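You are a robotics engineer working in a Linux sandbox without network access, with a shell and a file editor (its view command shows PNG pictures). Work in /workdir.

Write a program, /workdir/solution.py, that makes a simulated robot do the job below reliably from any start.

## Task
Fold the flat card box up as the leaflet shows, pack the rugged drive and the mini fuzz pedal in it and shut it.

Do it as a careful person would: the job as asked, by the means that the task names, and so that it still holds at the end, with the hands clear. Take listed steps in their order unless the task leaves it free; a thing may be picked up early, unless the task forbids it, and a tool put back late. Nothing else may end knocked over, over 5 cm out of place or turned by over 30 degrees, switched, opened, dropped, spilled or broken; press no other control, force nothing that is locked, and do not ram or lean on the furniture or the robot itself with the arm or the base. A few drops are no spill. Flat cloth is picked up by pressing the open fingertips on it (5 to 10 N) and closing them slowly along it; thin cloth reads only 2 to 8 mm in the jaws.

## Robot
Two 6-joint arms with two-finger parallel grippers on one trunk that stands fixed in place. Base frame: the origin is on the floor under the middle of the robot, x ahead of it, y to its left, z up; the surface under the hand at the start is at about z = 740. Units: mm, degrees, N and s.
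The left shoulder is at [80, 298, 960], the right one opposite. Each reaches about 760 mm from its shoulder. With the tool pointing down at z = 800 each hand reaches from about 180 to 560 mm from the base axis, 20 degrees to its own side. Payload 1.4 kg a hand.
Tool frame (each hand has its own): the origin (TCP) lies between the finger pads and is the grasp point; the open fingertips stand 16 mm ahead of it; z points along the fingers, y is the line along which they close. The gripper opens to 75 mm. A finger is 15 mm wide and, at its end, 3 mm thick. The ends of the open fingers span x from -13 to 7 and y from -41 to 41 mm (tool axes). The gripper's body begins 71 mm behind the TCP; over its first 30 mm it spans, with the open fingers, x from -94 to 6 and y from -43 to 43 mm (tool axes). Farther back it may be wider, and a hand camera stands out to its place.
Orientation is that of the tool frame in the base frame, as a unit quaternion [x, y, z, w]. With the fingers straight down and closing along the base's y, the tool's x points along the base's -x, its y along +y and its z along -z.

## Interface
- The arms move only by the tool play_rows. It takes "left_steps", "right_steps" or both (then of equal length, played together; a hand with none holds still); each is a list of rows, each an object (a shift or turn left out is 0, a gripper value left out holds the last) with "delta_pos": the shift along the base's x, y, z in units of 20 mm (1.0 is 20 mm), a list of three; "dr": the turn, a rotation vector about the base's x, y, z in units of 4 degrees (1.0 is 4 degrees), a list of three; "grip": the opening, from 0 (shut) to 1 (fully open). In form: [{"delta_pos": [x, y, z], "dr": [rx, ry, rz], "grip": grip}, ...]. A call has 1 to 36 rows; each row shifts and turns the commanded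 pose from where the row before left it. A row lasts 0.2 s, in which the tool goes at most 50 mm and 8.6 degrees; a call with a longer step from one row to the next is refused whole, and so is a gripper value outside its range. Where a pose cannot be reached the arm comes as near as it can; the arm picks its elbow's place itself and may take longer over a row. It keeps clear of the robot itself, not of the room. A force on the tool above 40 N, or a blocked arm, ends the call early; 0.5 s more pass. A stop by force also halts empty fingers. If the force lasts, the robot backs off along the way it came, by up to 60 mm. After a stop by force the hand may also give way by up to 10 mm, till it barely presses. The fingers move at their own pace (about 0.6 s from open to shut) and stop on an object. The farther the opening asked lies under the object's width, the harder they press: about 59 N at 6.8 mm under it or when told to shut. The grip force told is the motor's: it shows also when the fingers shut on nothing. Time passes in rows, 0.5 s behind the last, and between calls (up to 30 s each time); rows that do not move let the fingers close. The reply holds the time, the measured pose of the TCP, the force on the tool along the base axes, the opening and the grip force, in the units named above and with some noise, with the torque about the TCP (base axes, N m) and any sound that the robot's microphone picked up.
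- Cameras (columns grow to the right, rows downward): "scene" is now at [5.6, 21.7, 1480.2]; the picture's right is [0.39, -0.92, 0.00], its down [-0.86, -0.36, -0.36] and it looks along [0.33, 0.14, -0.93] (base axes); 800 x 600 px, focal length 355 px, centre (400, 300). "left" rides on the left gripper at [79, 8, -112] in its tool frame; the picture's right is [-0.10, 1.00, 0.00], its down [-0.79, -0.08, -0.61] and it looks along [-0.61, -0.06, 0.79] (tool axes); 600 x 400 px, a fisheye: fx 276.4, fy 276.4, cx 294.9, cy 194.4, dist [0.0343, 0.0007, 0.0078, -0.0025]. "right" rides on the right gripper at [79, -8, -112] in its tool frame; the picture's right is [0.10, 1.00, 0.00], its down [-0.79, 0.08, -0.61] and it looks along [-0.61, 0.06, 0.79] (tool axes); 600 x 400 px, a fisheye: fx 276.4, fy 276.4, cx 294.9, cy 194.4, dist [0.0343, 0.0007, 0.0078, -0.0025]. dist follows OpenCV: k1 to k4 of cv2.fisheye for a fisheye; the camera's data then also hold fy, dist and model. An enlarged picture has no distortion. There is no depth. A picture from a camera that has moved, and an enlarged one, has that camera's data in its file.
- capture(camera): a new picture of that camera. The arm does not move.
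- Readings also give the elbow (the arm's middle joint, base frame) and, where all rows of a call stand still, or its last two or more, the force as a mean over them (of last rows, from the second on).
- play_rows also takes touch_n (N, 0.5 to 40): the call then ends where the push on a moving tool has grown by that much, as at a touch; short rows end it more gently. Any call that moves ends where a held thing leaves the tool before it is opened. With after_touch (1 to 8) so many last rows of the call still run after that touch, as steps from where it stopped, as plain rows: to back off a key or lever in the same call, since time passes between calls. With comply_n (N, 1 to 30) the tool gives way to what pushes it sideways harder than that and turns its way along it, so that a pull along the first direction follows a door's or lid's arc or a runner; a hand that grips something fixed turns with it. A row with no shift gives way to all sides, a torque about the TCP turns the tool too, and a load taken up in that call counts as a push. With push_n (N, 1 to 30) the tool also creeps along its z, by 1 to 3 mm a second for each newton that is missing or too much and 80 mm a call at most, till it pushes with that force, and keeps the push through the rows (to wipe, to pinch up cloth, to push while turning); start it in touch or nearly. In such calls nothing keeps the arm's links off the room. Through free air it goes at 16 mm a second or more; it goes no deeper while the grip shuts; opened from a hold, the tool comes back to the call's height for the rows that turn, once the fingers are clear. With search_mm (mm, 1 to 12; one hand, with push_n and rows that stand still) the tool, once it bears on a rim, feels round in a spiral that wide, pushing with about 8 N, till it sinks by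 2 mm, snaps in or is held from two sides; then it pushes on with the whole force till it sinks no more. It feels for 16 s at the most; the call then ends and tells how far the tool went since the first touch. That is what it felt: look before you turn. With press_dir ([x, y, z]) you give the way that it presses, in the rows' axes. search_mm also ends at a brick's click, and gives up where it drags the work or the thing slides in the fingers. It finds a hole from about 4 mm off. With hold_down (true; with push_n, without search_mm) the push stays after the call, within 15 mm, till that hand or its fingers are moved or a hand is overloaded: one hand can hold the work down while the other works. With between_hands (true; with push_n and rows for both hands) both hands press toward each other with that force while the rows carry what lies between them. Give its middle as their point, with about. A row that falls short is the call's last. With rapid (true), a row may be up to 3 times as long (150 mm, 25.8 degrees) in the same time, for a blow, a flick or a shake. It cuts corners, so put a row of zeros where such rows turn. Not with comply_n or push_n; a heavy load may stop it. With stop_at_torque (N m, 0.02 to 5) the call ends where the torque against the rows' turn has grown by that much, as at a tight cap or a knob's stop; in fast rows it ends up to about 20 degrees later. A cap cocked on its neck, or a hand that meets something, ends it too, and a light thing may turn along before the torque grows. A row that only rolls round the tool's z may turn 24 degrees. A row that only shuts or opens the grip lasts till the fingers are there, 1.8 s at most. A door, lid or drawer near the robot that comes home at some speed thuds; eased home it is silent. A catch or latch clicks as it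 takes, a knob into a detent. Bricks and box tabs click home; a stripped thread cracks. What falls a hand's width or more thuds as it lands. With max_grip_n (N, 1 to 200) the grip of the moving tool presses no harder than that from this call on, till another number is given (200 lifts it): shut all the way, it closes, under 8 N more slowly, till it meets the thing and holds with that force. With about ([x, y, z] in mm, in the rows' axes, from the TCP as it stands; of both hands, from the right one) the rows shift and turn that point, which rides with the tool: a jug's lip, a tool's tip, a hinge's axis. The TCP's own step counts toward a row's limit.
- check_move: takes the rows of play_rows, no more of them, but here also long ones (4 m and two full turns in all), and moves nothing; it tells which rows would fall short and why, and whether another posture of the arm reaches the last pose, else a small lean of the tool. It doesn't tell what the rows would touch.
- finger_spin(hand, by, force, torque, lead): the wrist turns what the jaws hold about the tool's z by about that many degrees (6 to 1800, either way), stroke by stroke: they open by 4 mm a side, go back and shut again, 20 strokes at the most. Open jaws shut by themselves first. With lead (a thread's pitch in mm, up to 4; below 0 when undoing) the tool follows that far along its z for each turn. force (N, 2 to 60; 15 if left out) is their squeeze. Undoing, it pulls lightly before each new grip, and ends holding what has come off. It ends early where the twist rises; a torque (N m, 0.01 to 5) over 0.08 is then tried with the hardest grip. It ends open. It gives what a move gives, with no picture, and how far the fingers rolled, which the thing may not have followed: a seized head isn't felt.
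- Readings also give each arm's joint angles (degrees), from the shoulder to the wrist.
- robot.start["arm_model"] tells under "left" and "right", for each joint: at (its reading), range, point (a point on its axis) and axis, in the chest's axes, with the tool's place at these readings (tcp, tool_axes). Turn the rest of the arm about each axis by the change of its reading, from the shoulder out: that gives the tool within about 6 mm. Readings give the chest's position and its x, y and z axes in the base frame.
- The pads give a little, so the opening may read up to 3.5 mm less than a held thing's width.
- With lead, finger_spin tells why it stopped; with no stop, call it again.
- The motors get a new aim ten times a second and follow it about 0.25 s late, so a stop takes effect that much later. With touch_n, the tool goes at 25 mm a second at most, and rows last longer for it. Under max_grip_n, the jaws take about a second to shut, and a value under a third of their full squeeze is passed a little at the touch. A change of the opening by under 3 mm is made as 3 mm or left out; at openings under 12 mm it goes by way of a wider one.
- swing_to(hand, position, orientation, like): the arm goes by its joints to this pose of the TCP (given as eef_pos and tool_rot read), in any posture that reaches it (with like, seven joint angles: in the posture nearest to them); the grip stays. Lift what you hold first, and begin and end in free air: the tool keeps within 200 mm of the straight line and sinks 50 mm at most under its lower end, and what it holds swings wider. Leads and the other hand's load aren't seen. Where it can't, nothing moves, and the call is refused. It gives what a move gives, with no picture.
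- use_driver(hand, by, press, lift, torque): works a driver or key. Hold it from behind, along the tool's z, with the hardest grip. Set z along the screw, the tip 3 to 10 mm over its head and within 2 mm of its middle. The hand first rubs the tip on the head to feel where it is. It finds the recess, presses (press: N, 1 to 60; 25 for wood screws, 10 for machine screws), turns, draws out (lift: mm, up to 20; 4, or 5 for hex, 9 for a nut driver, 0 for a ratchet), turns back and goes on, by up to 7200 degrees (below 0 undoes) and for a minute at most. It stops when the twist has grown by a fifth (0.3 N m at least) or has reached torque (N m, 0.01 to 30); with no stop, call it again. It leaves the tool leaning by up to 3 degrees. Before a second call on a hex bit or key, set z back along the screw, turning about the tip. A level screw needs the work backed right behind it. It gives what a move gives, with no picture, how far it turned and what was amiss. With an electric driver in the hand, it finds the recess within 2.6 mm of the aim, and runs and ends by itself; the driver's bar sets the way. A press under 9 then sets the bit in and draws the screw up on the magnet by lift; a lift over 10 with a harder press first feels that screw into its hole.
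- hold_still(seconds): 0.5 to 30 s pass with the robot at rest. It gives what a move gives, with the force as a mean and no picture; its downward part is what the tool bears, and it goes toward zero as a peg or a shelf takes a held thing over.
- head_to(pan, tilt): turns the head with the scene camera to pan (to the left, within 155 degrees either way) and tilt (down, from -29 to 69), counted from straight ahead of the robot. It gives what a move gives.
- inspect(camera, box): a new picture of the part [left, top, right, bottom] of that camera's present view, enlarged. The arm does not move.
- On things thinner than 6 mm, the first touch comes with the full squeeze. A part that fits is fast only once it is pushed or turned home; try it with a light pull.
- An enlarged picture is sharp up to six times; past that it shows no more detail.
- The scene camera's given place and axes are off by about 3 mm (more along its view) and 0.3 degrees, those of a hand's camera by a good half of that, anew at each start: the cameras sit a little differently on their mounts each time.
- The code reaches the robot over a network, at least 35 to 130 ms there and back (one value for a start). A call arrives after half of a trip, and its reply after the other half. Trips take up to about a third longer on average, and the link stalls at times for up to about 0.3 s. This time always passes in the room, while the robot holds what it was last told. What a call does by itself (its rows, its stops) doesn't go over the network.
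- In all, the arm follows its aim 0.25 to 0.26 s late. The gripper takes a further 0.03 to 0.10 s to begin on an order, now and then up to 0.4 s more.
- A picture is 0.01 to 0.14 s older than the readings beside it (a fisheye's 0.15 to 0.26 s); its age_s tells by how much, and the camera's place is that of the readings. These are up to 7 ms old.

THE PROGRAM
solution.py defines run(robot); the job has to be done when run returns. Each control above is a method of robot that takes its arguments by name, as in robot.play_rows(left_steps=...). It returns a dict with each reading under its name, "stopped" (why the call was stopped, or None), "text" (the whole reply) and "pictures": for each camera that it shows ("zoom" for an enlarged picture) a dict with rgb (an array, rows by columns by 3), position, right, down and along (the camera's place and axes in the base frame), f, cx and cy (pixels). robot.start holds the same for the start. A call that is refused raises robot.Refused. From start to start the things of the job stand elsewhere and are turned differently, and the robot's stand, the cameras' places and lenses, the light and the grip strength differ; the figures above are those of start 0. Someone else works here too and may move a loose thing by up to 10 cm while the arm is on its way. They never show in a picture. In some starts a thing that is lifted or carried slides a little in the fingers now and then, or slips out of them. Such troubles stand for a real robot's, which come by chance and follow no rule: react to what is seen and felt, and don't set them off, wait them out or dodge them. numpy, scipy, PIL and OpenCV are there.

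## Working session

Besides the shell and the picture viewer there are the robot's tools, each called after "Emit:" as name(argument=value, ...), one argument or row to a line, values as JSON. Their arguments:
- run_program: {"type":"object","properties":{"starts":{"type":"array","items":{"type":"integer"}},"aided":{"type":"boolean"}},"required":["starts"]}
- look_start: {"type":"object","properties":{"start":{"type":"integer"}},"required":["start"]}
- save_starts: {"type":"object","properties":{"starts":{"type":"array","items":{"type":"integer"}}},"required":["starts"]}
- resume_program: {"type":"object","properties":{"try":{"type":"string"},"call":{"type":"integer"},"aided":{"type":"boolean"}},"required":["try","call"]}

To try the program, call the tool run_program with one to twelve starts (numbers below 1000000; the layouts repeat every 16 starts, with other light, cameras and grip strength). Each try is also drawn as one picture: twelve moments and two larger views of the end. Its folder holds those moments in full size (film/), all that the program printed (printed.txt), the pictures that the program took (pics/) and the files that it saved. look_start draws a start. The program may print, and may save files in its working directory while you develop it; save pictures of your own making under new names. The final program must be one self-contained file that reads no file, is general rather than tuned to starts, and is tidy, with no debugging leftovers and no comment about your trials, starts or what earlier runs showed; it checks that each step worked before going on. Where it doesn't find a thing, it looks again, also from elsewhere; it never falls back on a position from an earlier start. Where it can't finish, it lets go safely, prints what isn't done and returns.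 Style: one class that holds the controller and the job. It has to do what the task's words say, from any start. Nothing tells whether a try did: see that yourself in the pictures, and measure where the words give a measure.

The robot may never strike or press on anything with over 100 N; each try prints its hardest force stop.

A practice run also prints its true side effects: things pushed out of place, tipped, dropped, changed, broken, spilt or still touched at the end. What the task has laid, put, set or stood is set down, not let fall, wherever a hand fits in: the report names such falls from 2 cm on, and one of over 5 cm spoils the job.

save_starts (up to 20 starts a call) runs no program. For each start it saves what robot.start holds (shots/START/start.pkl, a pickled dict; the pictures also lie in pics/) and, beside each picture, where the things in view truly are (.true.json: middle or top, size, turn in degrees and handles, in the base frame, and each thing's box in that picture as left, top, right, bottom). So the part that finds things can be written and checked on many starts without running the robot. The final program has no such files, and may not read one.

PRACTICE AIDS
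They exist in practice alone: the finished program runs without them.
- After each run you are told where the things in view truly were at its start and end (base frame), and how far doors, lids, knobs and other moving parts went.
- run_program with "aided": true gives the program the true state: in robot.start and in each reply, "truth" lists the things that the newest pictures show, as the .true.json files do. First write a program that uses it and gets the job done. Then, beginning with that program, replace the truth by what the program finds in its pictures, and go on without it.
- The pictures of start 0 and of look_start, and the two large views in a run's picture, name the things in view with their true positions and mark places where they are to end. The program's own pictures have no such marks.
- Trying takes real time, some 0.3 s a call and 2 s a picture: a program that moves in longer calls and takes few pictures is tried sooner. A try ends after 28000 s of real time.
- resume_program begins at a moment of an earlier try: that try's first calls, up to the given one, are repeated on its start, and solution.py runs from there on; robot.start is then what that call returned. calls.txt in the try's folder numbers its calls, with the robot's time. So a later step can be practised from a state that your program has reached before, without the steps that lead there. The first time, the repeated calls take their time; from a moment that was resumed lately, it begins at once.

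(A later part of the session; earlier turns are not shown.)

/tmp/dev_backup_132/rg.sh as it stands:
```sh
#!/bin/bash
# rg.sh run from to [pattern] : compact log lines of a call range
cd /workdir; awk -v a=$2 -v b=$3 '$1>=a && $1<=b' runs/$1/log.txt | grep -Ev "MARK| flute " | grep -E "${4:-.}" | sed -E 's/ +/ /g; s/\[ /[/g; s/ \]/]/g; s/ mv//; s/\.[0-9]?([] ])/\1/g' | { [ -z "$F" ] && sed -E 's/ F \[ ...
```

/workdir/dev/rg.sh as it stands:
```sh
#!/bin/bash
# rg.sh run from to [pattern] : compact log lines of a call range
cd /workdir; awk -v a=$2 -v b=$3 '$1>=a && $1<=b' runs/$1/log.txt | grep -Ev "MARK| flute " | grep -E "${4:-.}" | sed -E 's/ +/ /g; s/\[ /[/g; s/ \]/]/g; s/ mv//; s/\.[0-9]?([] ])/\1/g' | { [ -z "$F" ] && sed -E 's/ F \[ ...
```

Emit:
run_program(
  starts=[1002,74,64,65],
  aided=true,
)

```text
start 1002: the program ran to its end; ended at 808 s after 475 calls; force stops 0; side effects: none; picture: runs/134_start1002/film.png
truly, at the start (base frame, mm): flat card box middle [507.0, 239.0, 741.0], turned -146.0 degrees; rugged drive middle [594.0, -88.0, 749.0], turned -5.0 degrees; flat card box inside top [508.0, 238.0, 743.0], turned -146.0 degrees; mini fuzz pedal middle [470.0, -59.0, 756.0], turned -80.0 degrees; cleaner bottle cap middle [391.0, -320.0, 748.0], turned 90.0 degrees; folded teal t-shirt middle [514.0, 557.0, 771.0], turned -89.0 degrees; folded teal t-shirt middle [523.0, 562.0, 750.0], turned -91.0 degrees; flat card box inner wall middle [430.0, 353.0, 741.0], turned to 0.0 degrees (shut 90.0, open 0.0); flat card box wall top middle [444.0, 333.0, 741.0], turned to 0.0 degrees (shut 90.0, open 0.0); caddy middle [514.0, -500.0, 766.0], turned -90.0 degrees; duster middle [536.0, -244.0, 756.0], its own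 corners [[522.0, -128.0, 742.0], [463.0, -217.0, 741.0], [452.0, -337.0, 741.0], [604.0, -250.0, 741.0]], 29% lying open; flat card box front wall middle [458.0, 312.0, 741.0], turned to -0.0 degrees (shut 90.0, open 0.0); flat card box right front ear middle [363.0, 251.0, 741.0], turned to -0.0 degrees (shut 90.0, open 0.0); flat card box left front ear middle [550.0, 377.0, 741.0], turned to -0.0 degrees (shut 90.0, open 0.0); cracked roller middle [475.0, -700.0, 747.0], turned -90.0 degrees; head cleaner bottle middle [645.0, -335.0, 780.0], turned -90.0 degrees
truly, at the end (base frame, mm): flat card box middle [409.0, 69.0, 742.0], turned -88.0 degrees; rugged drive middle [652.0, 406.0, 749.0], turned 100.0 degrees; flat card box inside top [411.0, 69.0, 743.0], turned -88.0 degrees; mini fuzz pedal middle [379.0, -234.0, 756.0], turned -59.0 degrees; cleaner bottle cap middle [391.0, -320.0, 748.0], turned 90.0 degrees; flat card box left front ear middle [340.0, 132.0, 765.0], turned to 83.5 degrees (shut 90.0, open 0.0); flat card box left side middle [406.0, 162.0, 763.0], turned to 86.2 degrees (shut 90.0, open 0.0); folded teal t-shirt middle [514.0, 557.0, 771.0], turned -89.0 degrees; duster middle [536.0, -244.0, 755.0], its own corners [[522.0, -128.0, 742.0], [463.0, -217.0, 741.0], [452.0, -337.0, 741.0], [604.0, -250.0, 741.0]], 29% lying open; flat card box left back ear middle [468.0, 140.0, 764.0], turned to 94.4 degrees (shut 90.0, open 0.0); flat card box inner wall middle [271.0, 64.0, 741.0], turned to -0.0 degrees (shut 90.0, open 0.0); flat card box wall top middle [296.0, 65.0, 741.0], turned to -0.0 degrees (shut 90.0, open 0.0); folded teal t-shirt middle [523.0, 562.0, 750.0], turned -91.0 degrees; flat card box front wall middle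 [321.0, 65.0, 741.0], turned to -0.0 degrees (shut 90.0, open 0.0); caddy middle [514.0, -500.0, 766.0], turned -90.0 degrees; flat card box right front ear middle [340.0, 1.0, 762.0], turned to 72.6 degrees (shut 90.0, open 0.0)
truly, parts that move: flat card box inner wall turns from 90 (shut) to 0 (open) degrees: 0 at the start, 0 to 0 on the way, -0 at the end; flat card box wall top turns from 90 (shut) to 0 (open) degrees: 0 at the start, 0 to 0 on the way, -0 at the end; flat card box front wall turns from 90 (shut) to 0 (open) degrees: -0 at the start, -0.1 to 0.2 on the way, -0 at the end; flat card box right front ear turns from 90 (shut) to 0 (open) degrees: -0 at the start, -72 to 126.4 on the way, 72.6 at the end; flat card box left front ear turns from 90 (shut) to 0 (open) degrees: -0 at the start, -32.3 to 144.7 on the way, 83.5 at the end; flat card box right side turns from 90 (shut) to 0 (open) degrees: 0 at the start, -0.1 to 158.8 on the way, 91.7 at the end; flat card box right back ear turns from 90 (shut) to 0 (open) degrees: 0 at the start, -72 to 163.9 on the way, 95.9 at the end; flat card box back wall turns from 90 (shut) to 0 (open) degrees: 0 at the start, 0 to 0.2 on the way, 0 at the end

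start 74: the program ran to its end; ended at 639 s after 372 calls; force stops 0; side effects: none; picture: runs/134_start74/film.png
truly, at the start (base frame, mm): flat card box middle [507.0, 239.0, 741.0], turned -146.0 degrees; rugged drive middle [594.0, -88.0, 749.0], turned -5.0 degrees; flat card box inside top [508.0, 238.0, 743.0], turned -146.0 degrees; mini fuzz pedal middle [470.0, -59.0, 756.0], turned -80.0 degrees; flat card box right front ear middle [363.0, 251.0, 741.0], turned to -0.0 degrees (shut 90.0, open 0.0); cleaner bottle cap middle [391.0, -320.0, 748.0], turned 90.0 degrees; flat card box right side middle [413.0, 176.0, 741.0], turned to 0.0 degrees (shut 90.0, open 0.0); flat card box inner wall middle [430.0, 353.0, 741.0], turned to 0.0 degrees (shut 90.0, open 0.0); flat card box wall top middle [444.0, 333.0, 741.0], turned to 0.0 degrees (shut 90.0, open 0.0); flat card box front wall middle [458.0, 312.0, 741.0], turned to -0.0 degrees (shut 90.0, open 0.0); caddy middle [514.0, -500.0, 766.0], turned -90.0 degrees; flat card box right back ear middle [463.0, 103.0, 741.0], turned to 0.0 degrees (shut 90.0, open 0.0); cracked roller middle [475.0, -700.0, 747.0], turned -90.0 degrees; duster middle [536.0, -244.0, 756.0], its own corners [[522.0, -128.0, 742.0], [463.0, -217.0, 741.0], [452.0, -337.0, 741.0], [604.0, -250.0, 741.0]], 29% lying open; flat card box back wall middle [557.0, 166.0, 741.0], turned to 0.0 degrees (shut 90.0, open 0.0); flat card box left front ear middle [550.0, 377.0, 741.0], turned to -0.0 degrees (shut 90.0, open 0.0)
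truly, at the end (base frame, mm): flat card box middle [411.0, 70.0, 742.0], turned -89.0 degrees; rugged drive middle [654.0, 402.0, 749.0], turned 81.0 degrees; flat card box inside top [412.0, 70.0, 743.0], turned -89.0 degrees; mini fuzz pedal middle [387.0, -238.0, 756.0], turned -99.0 degrees; cleaner bottle cap middle [391.0, -320.0, 748.0], turned 90.0 degrees; flat card box left front ear middle [341.0, 135.0, 764.0], turned to 78.2 degrees (shut 90.0, open 0.0); flat card box left side middle [409.0, 163.0, 763.0], turned to 87.0 degrees (shut 90.0, open 0.0); folded teal t-shirt middle [514.0, 557.0, 771.0], turned -89.0 degrees; duster middle [536.0, -244.0, 755.0], its own corners [[522.0, -128.0, 742.0], [463.0, -217.0, 741.0], [452.0, -337.0, 741.0], [604.0, -250.0, 741.0]], 29% lying open; flat card box left back ear middle [470.0, 140.0, 764.0], turned to 94.9 degrees (shut 90.0, open 0.0); flat card box inner wall middle [273.0, 67.0, 741.0], turned to -0.0 degrees (shut 90.0, open 0.0); flat card box wall top middle [298.0, 68.0, 742.0], turned to -0.0 degrees (shut 90.0, open 0.0); flat card box front wall middle [322.0, 68.0, 742.0], turned to 0.0 degrees (shut 90.0, open 0.0); folded teal t-shirt middle [523.0, 562.0, 750.0], turned -91.0 degrees; caddy middle [514.0, -500.0, 766.0], turned -90.0 degrees; flat card box right front ear middle [344.0, 4.0, 762.0], turned to 79.3 degrees (shut 90.0, open 0.0)
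truly, parts that move: flat card box right front ear turns from 90 (shut) to 0 (open) degrees: -0 at the start, -70.2 to 138.4 on the way, 79.3 at the end; flat card box right side turns from 90 (shut) to 0 (open) degrees: 0 at the start, -0.1 to 158.2 on the way, 91.1 at the end; flat card box inner wall turns from 90 (shut) to 0 (open) degrees: 0 at the start, 0 to 0 on the way, -0 at the end; flat card box wall top turns from 90 (shut) to 0 (open) degrees: 0 at the start, 0 to 0 on the way, -0 at the end; flat card box front wall turns from 90 (shut) to 0 (open) degrees: -0 at the start, -0 to 0.1 on the way, 0 at the end; flat card box right back ear turns from 90 (shut) to 0 (open) degrees: 0 at the start, -70.1 to 169.4 on the way, 99.1 at the end; flat card box back wall turns from 90 (shut) to 0 (open) degrees: 0 at the start, 0 to 0.1 on the way, 0 at the end; flat card box left front ear turns from 90 (shut) to 0 (open) degrees: -0 at the start, -69.5 to 136.4 on the way, 78.2 at the end

start 64: the program ran to its end; ended at 675 s after 394 calls; force stops 0; side effects: none; picture: runs/134_start64/film.png
truly, at the start (base frame, mm): flat card box middle [375.0, 165.0, 741.0], turned -29.0 degrees; rugged drive middle [485.0, -73.0, 749.0], turned -58.0 degrees; flat card box inside top [376.0, 167.0, 743.0], turned -29.0 degrees; mini fuzz pedal middle [333.0, -60.0, 756.0], turned -179.0 degrees; caddy middle [364.0, -500.0, 766.0], turned -90.0 degrees; flat card box left side middle [276.0, 220.0, 741.0], turned to 0.0 degrees (shut 90.0, open 0.0); flat card box back wall middle [417.0, 243.0, 741.0], turned to -0.0 degrees (shut 90.0, open 0.0); flat card box left back ear middle [318.0, 296.0, 741.0], turned to 0.0 degrees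 (shut 90.0, open 0.0); flat card box front wall middle [333.0, 88.0, 741.0], turned to -0.0 degrees (shut 90.0, open 0.0); flat card box left front ear middle [232.0, 140.0, 741.0], turned to -0.0 degrees (shut 90.0, open 0.0); flat card box wall top middle [321.0, 66.0, 741.0], turned to -0.0 degrees (shut 90.0, open 0.0); flat card box right side middle [474.0, 111.0, 741.0], turned to 0.0 degrees (shut 90.0, open 0.0); flat card box inner wall middle [309.0, 45.0, 741.0], turned to -0.0 degrees (shut 90.0, open 0.0); head cleaner bottle middle [495.0, -335.0, 780.0], turned -90.0 degrees; flat card box lid middle [457.0, 316.0, 741.0], turned to 0.0 degrees (shut 90.0, open 0.0); flat card box left lid wing middle [368.0, 367.0, 741.0], turned to 0.0 degrees (shut 90.0, open 0.0)
truly, at the end (base frame, mm): flat card box middle [398.0, 64.0, 741.0], turned -88.0 degrees; rugged drive middle [559.0, 438.0, 749.0], turned -114.0 degrees; flat card box inside top [400.0, 64.0, 743.0], turned -88.0 degrees; mini fuzz pedal middle [280.0, 385.0, 756.0], turned -27.0 degrees; cleaner bottle cap middle [241.0, -320.0, 748.0], turned 90.0 degrees; duster middle [386.0, -244.0, 756.0], its own corners [[372.0, -128.0, 742.0], [313.0, -217.0, 741.0], [302.0, -337.0, 741.0], [454.0, -250.0, 741.0]], 29% lying open; folded teal t-shirt middle [364.0, 557.0, 771.0], turned -89.0 degrees; caddy middle [364.0, -500.0, 766.0], turned -90.0 degrees; folded teal t-shirt middle [373.0, 562.0, 750.0], turned -91.0 degrees; head cleaner bottle middle [495.0, -335.0, 780.0], turned -90.0 degrees; flat card box left front ear middle [329.0, 125.0, 762.0], turned to 82.6 degrees (shut 90.0, open 0.0); flat card box left side middle [395.0, 155.0, 763.0], turned to 91.3 degrees (shut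 90.0, open 0.0); swab tube middle [500.0, -215.0, 780.0], turned -90.0 degrees; flat card box left back ear middle [456.0, 133.0, 762.0], turned to 96.6 degrees (shut 90.0, open 0.0); dust brush middle [500.0, -155.0, 776.0], turned -90.0 degrees; flat card box inner wall middle [260.0, 58.0, 742.0], turned to -0.0 degrees (shut 90.0, open 0.0)
truly, parts that move: flat card box left side turns from 90 (shut) to 0 (open) degrees: 0 at the start, -0.1 to 158.3 on the way, 91.3 at the end; flat card box back wall turns from 90 (shut) to 0 (open) degrees: -0 at the start, -0 to 0.1 on the way, 0 at the end; flat card box left back ear turns from 90 (shut) to 0 (open) degrees: 0 at the start, -70.7 to 165.6 on the way, 96.6 at the end; flat card box front wall turns from 90 (shut) to 0 (open) degrees: -0 at the start, -0 to 0.3 on the way, 0 at the end; flat card box left front ear turns from 90 (shut) to 0 (open) degrees: -0 at the start, -70.7 to 143.3 on the way, 82.6 at the end; flat card box wall top turns from 90 (shut) to 0 (open) degrees: -0 at the start, -0 to -0 on the way, 0 at the end; flat card box right side turns from 90 (shut) to 0 (open) degrees: 0 at the start, 0 to 159.5 on the way, 92.1 at the end; flat card box inner wall turns from 90 (shut) to 0 (open) degrees: -0 at the start, -0 to -0 on the way, -0 at the end

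start 65: the program ran to its end; ended at 597 s after 352 calls; force stops 0; side effects: none; picture: runs/134_start65/film.png
truly, at the start (base frame, mm): flat card box middle [404.0, 133.0, 741.0], turned -67.0 degrees; rugged drive middle [525.0, -71.0, 749.0], turned -58.0 degrees; flat card box inside top [406.0, 134.0, 743.0], turned -67.0 degrees; mini fuzz pedal middle [345.0, -71.0, 756.0], turned -123.0 degrees; flat card box left side middle [359.0, 237.0, 741.0], turned to 0.0 degrees (shut 90.0, open 0.0); flat card box left front ear middle [276.0, 201.0, 741.0], turned to -0.0 degrees (shut 90.0, open 0.0); cleaner bottle cap middle [291.0, -320.0, 748.0], turned 90.0 degrees; flat card box left back ear middle [440.0, 272.0, 741.0], turned to 0.0 degrees (shut 90.0, open 0.0); flat card box front wall middle [323.0, 98.0, 741.0], turned to -0.0 degrees (shut 90.0, open 0.0); flat card box wall top middle [300.0, 89.0, 741.0], turned to -0.0 degrees (shut 90.0, open 0.0); flat card box inner wall middle [278.0, 79.0, 741.0], turned to -0.0 degrees (shut 90.0, open 0.0); flat card box back wall middle [485.0, 168.0, 741.0], turned to -0.0 degrees (shut 90.0, open 0.0); caddy middle [414.0, -500.0, 766.0], turned -90.0 degrees; flat card box left lid wing middle [523.0, 297.0, 741.0], turned to 0.0 degrees (shut 90.0, open 0.0); duster middle [436.0, -244.0, 756.0], its own corners [[422.0, -128.0, 742.0], [363.0, -217.0, 741.0], [352.0, -337.0, 741.0], [504.0, -250.0, 741.0]], 29% lying open; flat card box right side middle [449.0, 30.0, 741.0], turned to 0.0 degrees (shut 90.0, open 0.0)
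truly, at the end (base frame, mm): flat card box middle [401.0, 77.0, 741.0], turned -87.0 degrees; rugged drive middle [334.0, 323.0, 749.0], turned -86.0 degrees; flat card box inside top [402.0, 77.0, 743.0], turned -87.0 degrees; mini fuzz pedal middle [279.0, -173.0, 756.0], turned -180.0 degrees; cleaner bottle cap middle [291.0, -320.0, 748.0], turned 90.0 degrees; duster middle [436.0, -244.0, 755.0], its own corners [[422.0, -128.0, 742.0], [363.0, -217.0, 741.0], [352.0, -337.0, 741.0], [504.0, -250.0, 741.0]], 29% lying open; folded teal t-shirt middle [414.0, 557.0, 771.0], turned -89.0 degrees; caddy middle [414.0, -500.0, 766.0], turned -90.0 degrees; folded teal t-shirt middle [423.0, 562.0, 750.0], turned -91.0 degrees; flat card box left front ear middle [331.0, 137.0, 763.0], turned to 84.4 degrees (shut 90.0, open 0.0); flat card box left side middle [395.0, 168.0, 763.0], turned to 90.2 degrees (shut 90.0, open 0.0); head cleaner bottle middle [545.0, -335.0, 780.0], turned -90.0 degrees; flat card box left back ear middle [458.0, 148.0, 763.0], turned to 94.1 degrees (shut 90.0, open 0.0); swab tube middle [550.0, -215.0, 780.0], turned -90.0 degrees; flat card box inner wall middle [263.0, 69.0, 742.0], turned to -0.0 degrees (shut 90.0, open 0.0); flat card box wall top middle [288.0, 70.0, 742.0], turned to 0.0 degrees (shut 90.0, open 0.0)
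truly, parts that move: flat card box left side turns from 90 (shut) to 0 (open) degrees: 0 at the start, 0 to 158.7 on the way, 90.2 at the end; flat card box left front ear turns from 90 (shut) to 0 (open) degrees: -0 at the start, -71.8 to 146.2 on the way, 84.4 at the end; flat card box left back ear turns from 90 (shut) to 0 (open) degrees: 0 at the start, -71.8 to 161.3 on the way, 94.1 at the end; flat card box front wall turns from 90 (shut) to 0 (open) degrees: -0 at the start, -0 to 0.2 on the way, 0 at the end; flat card box wall top turns from 90 (shut) to 0 (open) degrees: -0 at the start, -0 to -0 on the way, 0 at the end; flat card box inner wall turns from 90 (shut) to 0 (open) degrees: -0 at the start, -0 to -0 on the way, -0 at the end; flat card box back wall turns from 90 (shut) to 0 (open) degrees: -0 at the start, -0 to 0.2 on the way, 0 at the end; flat card box left lid wing turns from 90 (shut) to 0 (open) degrees: 0 at the start, 0 to 0.3 on the way, 0.2 at the end
```

```bash
cd /workdir; r=$(ls runs | grep start1002 | tail -1); a=$(grep "MARK build_ears" runs/$r/log.txt | cut -d' ' -f1); W=140 dev/rg.sh $r $a 1000 "fold_ear|SNAP|CHECK|nudge"
```

```text
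371 CHECK folding the right side up True ls=85/84 rs=-0/92 lf=-14/-14 rf=-37/-37 lb=-14/-13 rb=1/-38 box [403 51 0] err [-2 -1 0] t0
394 CHECK making room for the blank True ls=85/84 rs=-0/92 lf=-14/-14 rf=-37/-37 lb=-14/-13 rb=1/-38 box [403 67 -0] err [-2 0 -0] t0
399 fold_ear r [-81 -133 12] err [-2 -1 -1] w 0.0
400 SNAP lb=-14 lf=-14 ls=85 rb=-37 rf=-37 rs=91 box=[406, 67, 741],0,t0
401 fold_ear r [-60 -68 26] err [-22 -11 1] w 0.0
402 SNAP rf=125 rs=92 box=[410, 70, 741],2,t0
404 fold_ear r [-41 -53 86] err [-0 1 -3] w 0.0
405 SNAP rf=73 rs=91
407 fold_ear r [71 -139 9] err [-1 -1 -3] w 0.0
408 SNAP 
410 fold_ear r [23 -75 20] err [-5 -2 -4] w 0.0
411 SNAP rb=164 rs=83
413 fold_ear r [40 -60 94] err [3 3 4] w 0.0
414 SNAP rb=96 rs=79
420 CHECK turning the right ears in True ls=85/83 rs=79/80 lf=-14/-15 rf=73/73 lb=-14/-13 rb=96/95 box [407 68 2] err [-3 -1 0] t0
431 fold_ear l [93 122 14] err [0 0 0] w 0.0
432 SNAP box=[409, 70, 741],2,t0
433 fold_ear l [24 76 20] err [-4 3 -4] w 0.0
434 SNAP lb=162 ls=80
436 fold_ear l [37 66 84] err [0 3 -5] w 0.0
437 SNAP lb=94 ls=77
439 fold_ear l [-95 121 14] err [-2 -0 0] w 0.0
440 SNAP 
441 fold_ear l [-49 62 28] err [-11 6 3] w 0.0
442 SNAP lf=143 ls=92 box=[410, 69, 741],2,t0
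444 fold_ear l [-40 57 87] err [0 2 -2] w 0.0
445 SNAP lf=84 ls=85
451 CHECK turning the left ears in True ls=85/85 rs=79/77 lf=84/84 rf=73/72 lb=94/95 rb=96/97 box [407 69 1] err [-3 0 -0] t0
456 nudge_side l [-1 125 31] err [-1 0 1] w 0.0
457 nudge_side l [-1 113 29] err [-1 -1 -0] w 0.0
463 CHECK righting the left side True ls=86/86 rs=79/78 lf=84/84 rf=73/72 lb=94/95 rb=96/96 box [406 67 2] err [-2 -1 0] t0
468 nudge_side r [-2 -126 28] err [-2 -1 -1] w 0.0
469 nudge_side r [1 -112 26] err [1 2 -3] w 0.0
475 CHECK righting the right side True ls=86/86 rs=79/91 lf=84/84 rf=73/73 lb=94/95 rb=96/97 box [406 67 2] err [-2 -1 0] t0
```

```bash
cd /workdir && wc -l dev/[a-e]_*.py && grep -n "def " dev/d_job.py dev/e_run.py
```

```text
  176 dev/a_math.py
  130 dev/b_card.py
  332 dev/c_ctrl.py
  297 dev/c_see.py
  168 dev/c_take.py
  497 dev/d_job.py
  214 dev/e_run.py
 1814 total
dev/d_job.py:4:    def drag_blank(self):
dev/d_job.py:6:        def track(point):
dev/d_job.py:26:    def hold_floor(self, hand, x, y, tilt=35, spin=0, toward=90, press=20):
dev/d_job.py:33:    def pry(self, hand, edge, inward, spin, roll, span=65):
dev/d_job.py:40:        def spot(z, tilt, gap, press=0):
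dev/d_job.py:67:    def fold_side(self, hand):
dev/d_job.py:71:        def spot(y, z, gap=30, push=(0, 0)):
dev/d_job.py:74:        def arc(angle):
dev/d_job.py:96:    def nudge_side(self, hand):
dev/d_job.py:100:        def spot(y, z, force=0):
dev/d_job.py:107:    def fold_ear(self, hand, end):
dev/d_job.py:112:        def arc(angle, back=0, up=0, force=0.0):
dev/d_job.py:128:    def inner_wall(self, angles, run=44.3):
dev/d_job.py:134:    def raise_front(self, start=None):
dev/d_job.py:138:        def lift(front, depth, force=1.0, off=0):
dev/d_job.py:163:    def crease_top(self):
dev/d_job.py:167:        def bend(angle, force):
dev/d_job.py:190:    def lock_front(self):
dev/d_job.py:192:        def roll(angles, tilt, gap, ahead=0.0, down=0.0, off=0, up=0):
dev/d_job.py:197:        def rock(tilt, down, gap=0):
dev/d_job.py:200:        def bear_on(point):
dev/d_job.py:228:    def wall_grip(self, angle=0, up=0, gap=0, force=0):
dev/d_job.py:234:    def straddle_wall(self):
dev/d_job.py:241:    def take_tray(self):
dev/d_job.py:251:    def release_tray(self):
dev/d_job.py:254:    def bend_back(self):
dev/d_job.py:264:    def wing_grip(self, hand, back, lid, wing=0, gap=0, out=0, push=(0, 0, 0), slant=36):
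dev/d_job.py:271:    def take_wing(self, hand, angles, out, slant):
dev/d_job.py:277:    def scoop_lid(self):
dev/d_job.py:279:        def lift(back, force=2.2, out=0, up=0):
dev/d_job.py:295:    def raise_lid(self):
dev/d_job.py:315:    def check_grip(self, hand, least, most, what):
dev/d_job.py:319:    def flap_grip(self, back, lid, flap, gap=0, out=0):
dev/d_job.py:325:    def take_flap(self, *angles):
dev/d_job.py:331:    def track_tray(self):
dev/d_job.py:339:    def fold_flap(self):
dev/d_job.py:340:        def both(*steps):
dev/d_job.py:352:    def crease_flap(self):
dev/d_job.py:366:    def wing_clamp(self, hand, wing, gap, force=0.0, out=0, back=90, lid=4, ahead=0):
dev/d_job.py:373:    def fold_wing(self, hand, slant=36):
dev/d_job.py:375:        def brace(force):
dev/d_job.py:378:        def clamp(ahead):
dev/d_job.py:389:        def grip(*step):
dev/d_job.py:403:    def release_wing(self, hand, back, lid, ahead):
dev/d_job.py:409:    def fold_lid_parts(self):
dev/d_job.py:426:    def hook_lid(self, back, lid):
dev/d_job.py:428:        def hook(back, lid, depth, force=0.0, behind=0, up=0):
dev/d_job.py:437:    def hold_rim(self):
dev/d_job.py:439:        def spot(z, push=(0, 0, 0)):
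dev/d_job.py:445:    def tuck_flap(self):
dev/d_job.py:449:        def pinch(lid, pitch, gap, press, shove=0.0, run=78):
dev/d_job.py:455:        def felt():
dev/d_job.py:485:    def press_lid(self):
dev/d_job.py:493:    def shut_lid(self):
dev/e_run.py:4:    def attempt(self, what, act, check, tries=3):
dev/e_run.py:16:    def survey(self):
dev/e_run.py:26:    def make_room(self, within=(12, 20, 6)):
dev/e_run.py:28:        def act():
dev/e_run.py:35:        def ready():
dev/e_run.py:45:    def prepare(self):
dev/e_run.py:50:    def see_sides(self):
dev/e_run.py:56:    def raise_side(self, hand):
dev/e_run.py:57:        def act():
dev/e_run.py:67:        def check():
dev/e_run.py:72:    def turn_ears_in(self, hand):
dev/e_run.py:75:        def act():
dev/e_run.py:82:        def check():
dev/e_run.py:87:    def build_front(self):
dev/e_run.py:88:        def act():
dev/e_run.py:97:        def raised():
dev/e_run.py:102:        def locked():
dev/e_run.py:111:    def see_lid(self, back=(BACK_AT_REST,), lid=range(-6, 70, 3)):
dev/e_run.py:116:    def build_sides(self):
dev/e_run.py:120:    def build_ears(self):
dev/e_run.py:121:        def upright():
dev/e_run.py:130:    def see_back(self):
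dev/e_run.py:136:    def square_tray(self, within):
dev/e_run.py:144:    def build_back(self):
dev/e_run.py:145:        def bent():
dev/e_run.py:151:    def build_lid(self):
dev/e_run.py:152:        def folded_in(flap):
dev/e_run.py:160:        def fold():
dev/e_run.py:167:    def fill(self):
dev/e_run.py:169:            def packed():
dev/e_run.py:176:    def close(self):
dev/e_run.py:177:        def act():
dev/e_run.py:184:        def shut():
dev/e_run.py:194:    def stages(self):
dev/e_run.py:200:    def work(self):
dev/e_run.py:213:def run(robot):
```

```bash
cd /workdir && sed -n 1,130p dev/d_job.py && cat dev/e_run.py
```

```text
    # ---- the tray

    def drag_blank(self):
        """Press on the flat blank with both hands and slide it to the bench."""
        def track(point):
            return [placed(pose, point) for pose in self.blank_way()]
        places = ((170, 55), (-10, -20)) if self.folds['left side'] else ((35, 108), (35, -108))
        tracks = {hand: track([*place, CARD]) for hand, place in zip(HANDS, places)}
        axes = {hand: self.leaning(hand, tracks[hand], 5) for hand in HANDS}
        self.travel(**{hand: dict(at=tracks[hand][0] + 50 * UP, axes=axes[hand], gap=0) for hand in HANDS})
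        self.move(50, 25, True, **{hand: dict(at=tracks[hand][0] + 6 * UP, axes=axes[hand]) for hand in HANDS})
        self.move(30, **{hand: dict(at=tracks[hand][0], axes=axes[hand], push=-8 * UP) for hand in HANDS})
        goals = {hand: track(self.in_box(self.tip(hand)[0]))[-1] for hand in HANDS}
        self.move(30, **{hand: [dict(at=at, push=3.5 * (at - last) / (np.linalg.norm(at - last) + 1) - 8 * UP)
                                for last, at in zip(points, points[1:])] for hand, points in tracks.items()})
        for _ in range(8):
            lacks = {hand: (goals[hand] - self.tip(hand)[0]) * [1, 1, 0] for hand in HANDS}
            if max(map(np.linalg.norm, lacks.values())) < 3:
                break
            self.move(**{hand: dict(push=self.push[hand] + lack / max(np.linalg.norm(lack) / 1.5, 6), seconds=0.4)
                         for hand, lack in lacks.items()})
        self.move(30, **{hand: [dict(push=-4 * UP), dict(at=tracks[hand][-1] + 40 * UP, push=0 * UP)]
                         for hand in HANDS})

    def hold_floor(self, hand, x, y, tilt=35, spin=0, toward=90, press=20):
        """Press the box to the table."""
        axes = lean(tilt, -toward * SIGN[hand], -spin * SIGN[hand])
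        self.travel(**{hand: self.spot((x, y, 85), axes)})
        self.move(80, 25, True, **{hand: self.spot((x, y, 12), axes)})
        self.move(15, **{hand: [self.spot((x, y, 4), axes, push=-force * UP) for force in (2, press)]})

    def pry(self, hand, edge, inward, spin, roll, span=65):
        """Bend a flat panel a little off the table: one finger presses beyond its crease, the other pad lifts its edge.

        inward is the heading from the point on the edge toward the crease, spin the tool's heading."""
        across = rz(inward)
        finger = 1 if (lean(0, 0, spin)[:, 1] @ across[:, 0]) > 0 else -1

        def spot(z, tilt, gap, press=0):
            axes = turn(-tilt * across[:, 1]) @ lean(slant, spin, spin)
            return self.spot([*edge, z] + span * across[:, 0], axes, gap, finger, -press * UP)
        for slant in range(0, 41, 4):
            point = spot(CARD, -roll, span)
            if self.reaches(hand, point['at'], point['axes'], 7):
                break
        tilt, level = 4, 2.7
        self.travel(**{hand: spot(75, tilt, span + 9)})
        self.move(60, 25, True, **{hand: spot(25, tilt, span + 9)})
        self.go(hand, **spot(12, tilt, span + 9), speed=30, within=2)
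        self.move(12, **{hand: spot(CARD, tilt, span + 9, 2)})
        for _ in range(4):
            self.move(20, 5, **{hand: [spot(CARD, tilt, span + 9, 22), dict(seconds=0.4)]})
            lack = level - np.degrees(self.tip(hand)[1][:, 2] @ rz(self.box[2]) @ across[:, 0]) / cosd(slant)
            self.note('tilt', tilt, level - lack, 0)
            if abs(lack) < 0.7:
                break
            tilt = min(tilt + np.clip(1.2 * lack, -2, 2), 8)
        self.move(**{hand: [dict(spot(CARD, tilt, span, 22), gap=span - 9), dict(seconds=0.8)]})
        self.move(20, 10, squeeze=15, **{hand: [
            dict(spot(CARD, tilt - 4, span, 22), gap=span - 13), dict(spot(CARD, tilt - 7, span, 22), gap=span - 34),
            dict(spot(CARD, -roll, span - 8, 22), gap=span - 34), dict(seconds=2)]})
        held = self.width(hand) > span - 29
        self.move(40, **{hand: [spot(CARD, -roll, 75, 12), spot(25, -roll, 75), spot(75, 0, 75)]})
        return held

    def fold_side(self, hand):
        """Fold a side so far over that it springs back to upright; a second folding takes less force."""
        s, again = SIGN[hand], self.folds[hand + ' side'] > 62

        def spot(y, z, gap=30, push=(0, 0)):
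            return self.spot((-15, s * y, z), lean(38, -90 * s) @ ry(-18), gap, s, (0, s * push[0], push[1]))

        def arc(angle):
            along, normal = np.array([cosd(angle), sind(angle)]), np.array([-sind(angle), cosd(angle)])
            slope = max(angle, 52)
            at = [91.4, 1.5] + 43.6 * along - 1.5 * normal - 11 * np.array([cosd(slope), sind(slope)])
            force = np.interp(angle, [15, 50, 135, 150], [4, 5, 6.5, 9 if again else 15.5])
            return spot(*at, 30, force * normal - along)
        self.hold_floor(OTHER[hand], -15, -20 * s)
        self.travel(**{hand: spot(146, 75)})
        if again:
            self.move(60, 30, True, **{hand: [spot(135, 32), spot(118, 32)]})
        else:
            self.move(60, 30, True, **{hand: [spot(146, 20), spot(142, 8)]})
            self.move(10, **{hand: [spot(142, 1, push=(0, -1)), dict(seconds=0.4)]})
            level = self.fingertip(hand, s)[2]
            self.move(12, **{hand: [spot(142, level + 2), spot(128, level + 3, push=(-2, 0.5))]})
            self.follow(hand, [arc(angle) for angle in (20, 35, 50, 65, 80)])
        self.follow(hand, [arc(angle) for angle in (95, 108, 121, 133)])
        self.move(20, **{hand: [arc(142), arc(150)]})
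        self.call('hold_still', seconds=5)
        self.move(30, **{hand: [arc(135), dict(arc(115), push=0.5 * arc(115)['push']), dict(arc(90), push=0 * UP),
                                spot(115, 50), spot(115, 85)]})

    def nudge_side(self, hand):
        """Push a side that has sagged upright again."""
        s = SIGN[hand]

        def spot(y, z, force=0):
            return self.spot((0, s * y, z), lean(15, -90 * s), push=(0, -s * force, 0))
        self.hold_floor(OTHER[hand], -8, -22 * s, 33, 15)
        self.travel(**{hand: spot(125, 80)})
        self.move(60, 25, True, **{hand: spot(125, 30)})
        self.move(20, **{hand: [spot(96, 30, 3), dict(seconds=2), spot(115, 30)]})

    def fold_ear(self, hand, end):
        """Sweep an ear (end -1 at the front, 1 at the back) round till it nearly lies against its side."""
        s = SIGN[hand]
        side = rx(-3 * s)

        def arc(angle, back=0, up=0, force=0.0):
            tilt = np.interp(angle, [70, 130], [18, -8])
            axes = side @ (lean(tilt, -45 * s, 52 * s) if end < 0 else rx(-s * tilt) @ lean(8, 0))
            along = side @ [end * cosd(angle), -s * sind(angle), 0]
            normal = side @ [-end * sind(angle), -s * cosd(angle), 0]
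            height = np.interp(angle, [60, 110], [14, 22])
            at = ([end * 63.1, s * 91.4, 1.5 + up] + height * side[:, 2] + 38 * along
                  - (1.5 + back + finger_reach(axes, normal, 42 - height)) * normal)
            return self.spot(at, axes, push=force * normal)
        start = min(self.folds[hand + (' back ear' if end > 0 else ' front ear')] - 4, -18)
        self.travel(**{hand: arc(start, 10, 65)})
        self.move(60, 25, True, **{hand: arc(start, 10)})
        self.move(25, **{hand: [arc(angle, force=0.8) for angle in np.linspace(start + 3, 160 + 5 * end, 13)]})
        self.call('hold_still', seconds=4)
        self.move(40, **{hand: [arc(150), arc(150, 0, 30), arc(150, 0, 65)]})

    def inner_wall(self, angles, run=44.3):
        """A point on the inner wall's outer face, run mm from its crease, and the direction into it."""
        ways = np.array([[-cosd(angle), 0, sind(angle)] for angle in np.cumsum(angles)])

    # ---- the job

    def attempt(self, what, act, check, tries=3):
        """Repeat a step until a look with the hands clear shows it done."""
        for _ in range(tries):
            try:
                act()
            except (RuntimeError, self.robot.Refused) as trouble:
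                print(f'{what}: {trouble}')
            self.withdraw()
            if check():
                return
        raise RuntimeError(f'{what} did not work')

    def survey(self):
        self.park(*HANDS)
        self.find_blank()
        for name in ITEMS:
            self.find_item(name)
        self.map_table()
        self.choose_bench()
        for hand in HANDS:
            self.calibrate(hand, VIEWS[:4])

    def make_room(self, within=(12, 20, 6)):
        """See that the blank lies on the bench, with no item in the hands' way."""
        def act():
            names = sorted(filter(self.in_the_way, ITEMS), key=lambda name: self.items[name][0])
            if names:
                self.set_aside(names[0])
            else:
                self.drag_blank()

        def ready():
            flat = LID + FRONT * int(self.folds['front'] < 10) if self.folds['left side'] else PANELS
            self.box = self.search(self.look(), 'card', box_solids(self.folds), flat, self.bench, 350, 90)
            self.find_box(flat)
            for name in ITEMS:
                self.find_item(name)
            return bool(np.all(abs(self.box - self.bench) < within)) and not any(map(self.in_the_way, ITEMS))
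        if not ready():
            self.attempt('making room for the blank', act, ready, 14)

    def prepare(self):
        self.make_room((7, 8, 3))
        for hand in HANDS:
            self.calibrate(hand, VIEWS[2:])

    def see_sides(self):
        self.find_box(LID + FRONT)
        camera = self.look(self.on_box(0, 0, 30), 270)
        for part, hand in product((' side', ' front ear', ' back ear'), HANDS):
            self.folds[hand + part] = self.fluted_angle(camera, hand + part) or 0

    def raise_side(self, hand):
        def act():
            self.make_room()
            if self.folds[hand + ' side'] < 15:
                lifted = self.pry(hand, (0, SIGN[hand] * 135), -90 * SIGN[hand], 0, 18)
                self.withdraw()
                self.find_box(LID + FRONT)
                if not lifted:
                    return
            self.fold_side(hand)

        def check():
            self.see_sides()
            return self.folds[hand + ' side'] > 85
        self.attempt(f'folding the {hand} side up', act, check, 9)

    def turn_ears_in(self, hand):
        ears = ((1, hand + ' back ear'), (-1, hand + ' front ear'))[::SIGN[hand]]

        def act():
            self.make_room()
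            self.hold_floor(OTHER[hand], -8, -22 * SIGN[hand], 33, 15)
            for end, name in ears:
                if self.folds[name] < 70:
                    self.fold_ear(hand, end)

        def check():
            self.see_sides()
            return all(self.folds[name] >= 70 for _, name in ears)
        self.attempt(f'turning the {hand} ears in', act, check)

    def build_front(self):
        def act():
            self.make_room((9, 20, 6))
            if self.folds['front'] > 14 or self.on_box(-157.7, 10)[0] < self.edge - 25:
                self.raise_front(self.folds['front'])
            elif self.pry('left', (-157.7, 10), 0, -90, 34):
                self.withdraw()
                self.find_box(LID)
                self.raise_front()

        def raised():
            seen = self.outlined_angles(self.find_box(LID), FRONT, front=range(0, 91, 5), top=(0, self.folds['top']))
            self.folds.update(front=seen['front'], top=self.folds['top'] * (seen['front'] > 30))
            return self.folds['top'] > 0

        def locked():
            self.find_box(LID)
            return self.clicks > 1 and self.straddle_wall()
        self.attempt('folding the front wall up', act, raised, 9)
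        self.attempt('locking the front wall', self.lock_front, locked, 6)
        self.folds.update({'front': 89, 'top': 85, 'inner': 95, 'left side': 89, 'right side': 89})
        self.withdraw()
        self.find_box(LID + FRONT)

    def see_lid(self, back=(BACK_AT_REST,), lid=range(-6, 70, 3)):
        camera = self.find_box(TRAY, (50, 0, 50), 380)
        self.folds.update(self.outlined_angles(camera, LID, back=back, lid=lid))
        return camera

    def build_sides(self):
        for hand in HANDS:
            self.raise_side(hand)

    def build_ears(self):
        def upright():
            self.see_sides()
            return self.folds[hand + ' side'] > 80
        for hand in HANDS[::-1]:
            self.turn_ears_in(hand)
        for hand in HANDS:
            if self.folds[hand + ' side'] < 88:
                self.attempt(f'righting the {hand} side', lambda: self.nudge_side(hand), upright)

    def see_back(self):
        """Look at the lid, still straight; a back wall that has once stood upright rests at a known angle."""
        if self.folds['back'] > 40:
            return self.see_lid(lid=range(-6, 10, 3))
        return self.see_lid(range(0, 60, 2), (0,))

    def square_tray(self, within):
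        """Bring a tray that has strayed back to the bench."""
        if np.any(abs(self.box - self.bench) > within):
            self.take_tray()
            self.release_tray()
            self.withdraw()
            self.find_box(TRAY, (50, 0, 50), 380)

    def build_back(self):
        def bent():
            self.see_back()
            return self.folds['back'] > 5
        self.choose_bench(20)
        self.attempt('bending the back wall', self.bend_back, bent)

    def build_lid(self):
        def folded_in(flap):
            camera = self.see_back()
            for hand in HANDS:
                self.folds[hand + ' wing'] = self.fluted_angle(camera, hand + ' wing') or 0
            if self.folds['flap'] < flap:
                self.folds.update(self.outlined_angles(camera, LID, flap=range(0, 100, 4)))
            return min(self.folds['left wing'], self.folds['right wing']) > 86 and self.folds['flap'] >= flap

        def fold():
            self.square_tray((12, 15, 5))
            self.see_back()
            self.fold_lid_parts()
        self.attempt('folding the wings and the flap in', fold, lambda: folded_in(44), 4)
        self.attempt('creasing the flap', self.crease_flap, lambda: folded_in(68))

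    def fill(self):
        for name in ITEMS:
            def packed():
                self.see_lid()
                self.find_item(name)
                return self.is_packed(name)
            self.find_item(name)
            self.attempt(f'packing the {name}', lambda: self.pack(name), packed, 5)

    def close(self):
        def act():
            if self.folds['lid'] > 78:
                self.press_lid()
            else:
                self.square_tray((30, 30, 12))
                self.shut_lid()

        def shut():
            if self.sight_item('pedal', self.see_lid(), self.items['pedal'], 30):
                return False
            self.folds.update(back=88, flap=86)
            self.travel(right=self.spot((-25, -135, 90), lean(15, 90, 90), 75))
            self.folds.update(self.outlined_angles(self.hand_view('right'), ('lid', 'left side'), lid=range(60, 95, 2)))
            self.park('right')
            return self.folds['lid'] >= 88
        self.attempt('shutting the lid', act, shut, 5)

    def stages(self):
        return {'finding the things': self.survey, 'laying the blank within reach': self.prepare,
                'the sides': self.build_sides, 'the ears': self.build_ears, 'the front wall': self.build_front,
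                'the back wall': self.build_back, 'the wings and the flap': self.build_lid, 'packing': self.fill,
                'shutting the lid': self.close}

    def work(self):
        """Go through the stages; where one fails, let go and tell what is not done."""
        stages = self.stages()
        try:
            for name in list(stages):
                stages[name]()
                del stages[name]
            print('The box is folded, packed and shut.')
        except (RuntimeError, self.robot.Refused) as trouble:
            print(f'Stopped, as {trouble}. Not done: {"; ".join(stages)}.')
            self.withdraw()


def run(robot):
    BoxPacker(robot).work()
```

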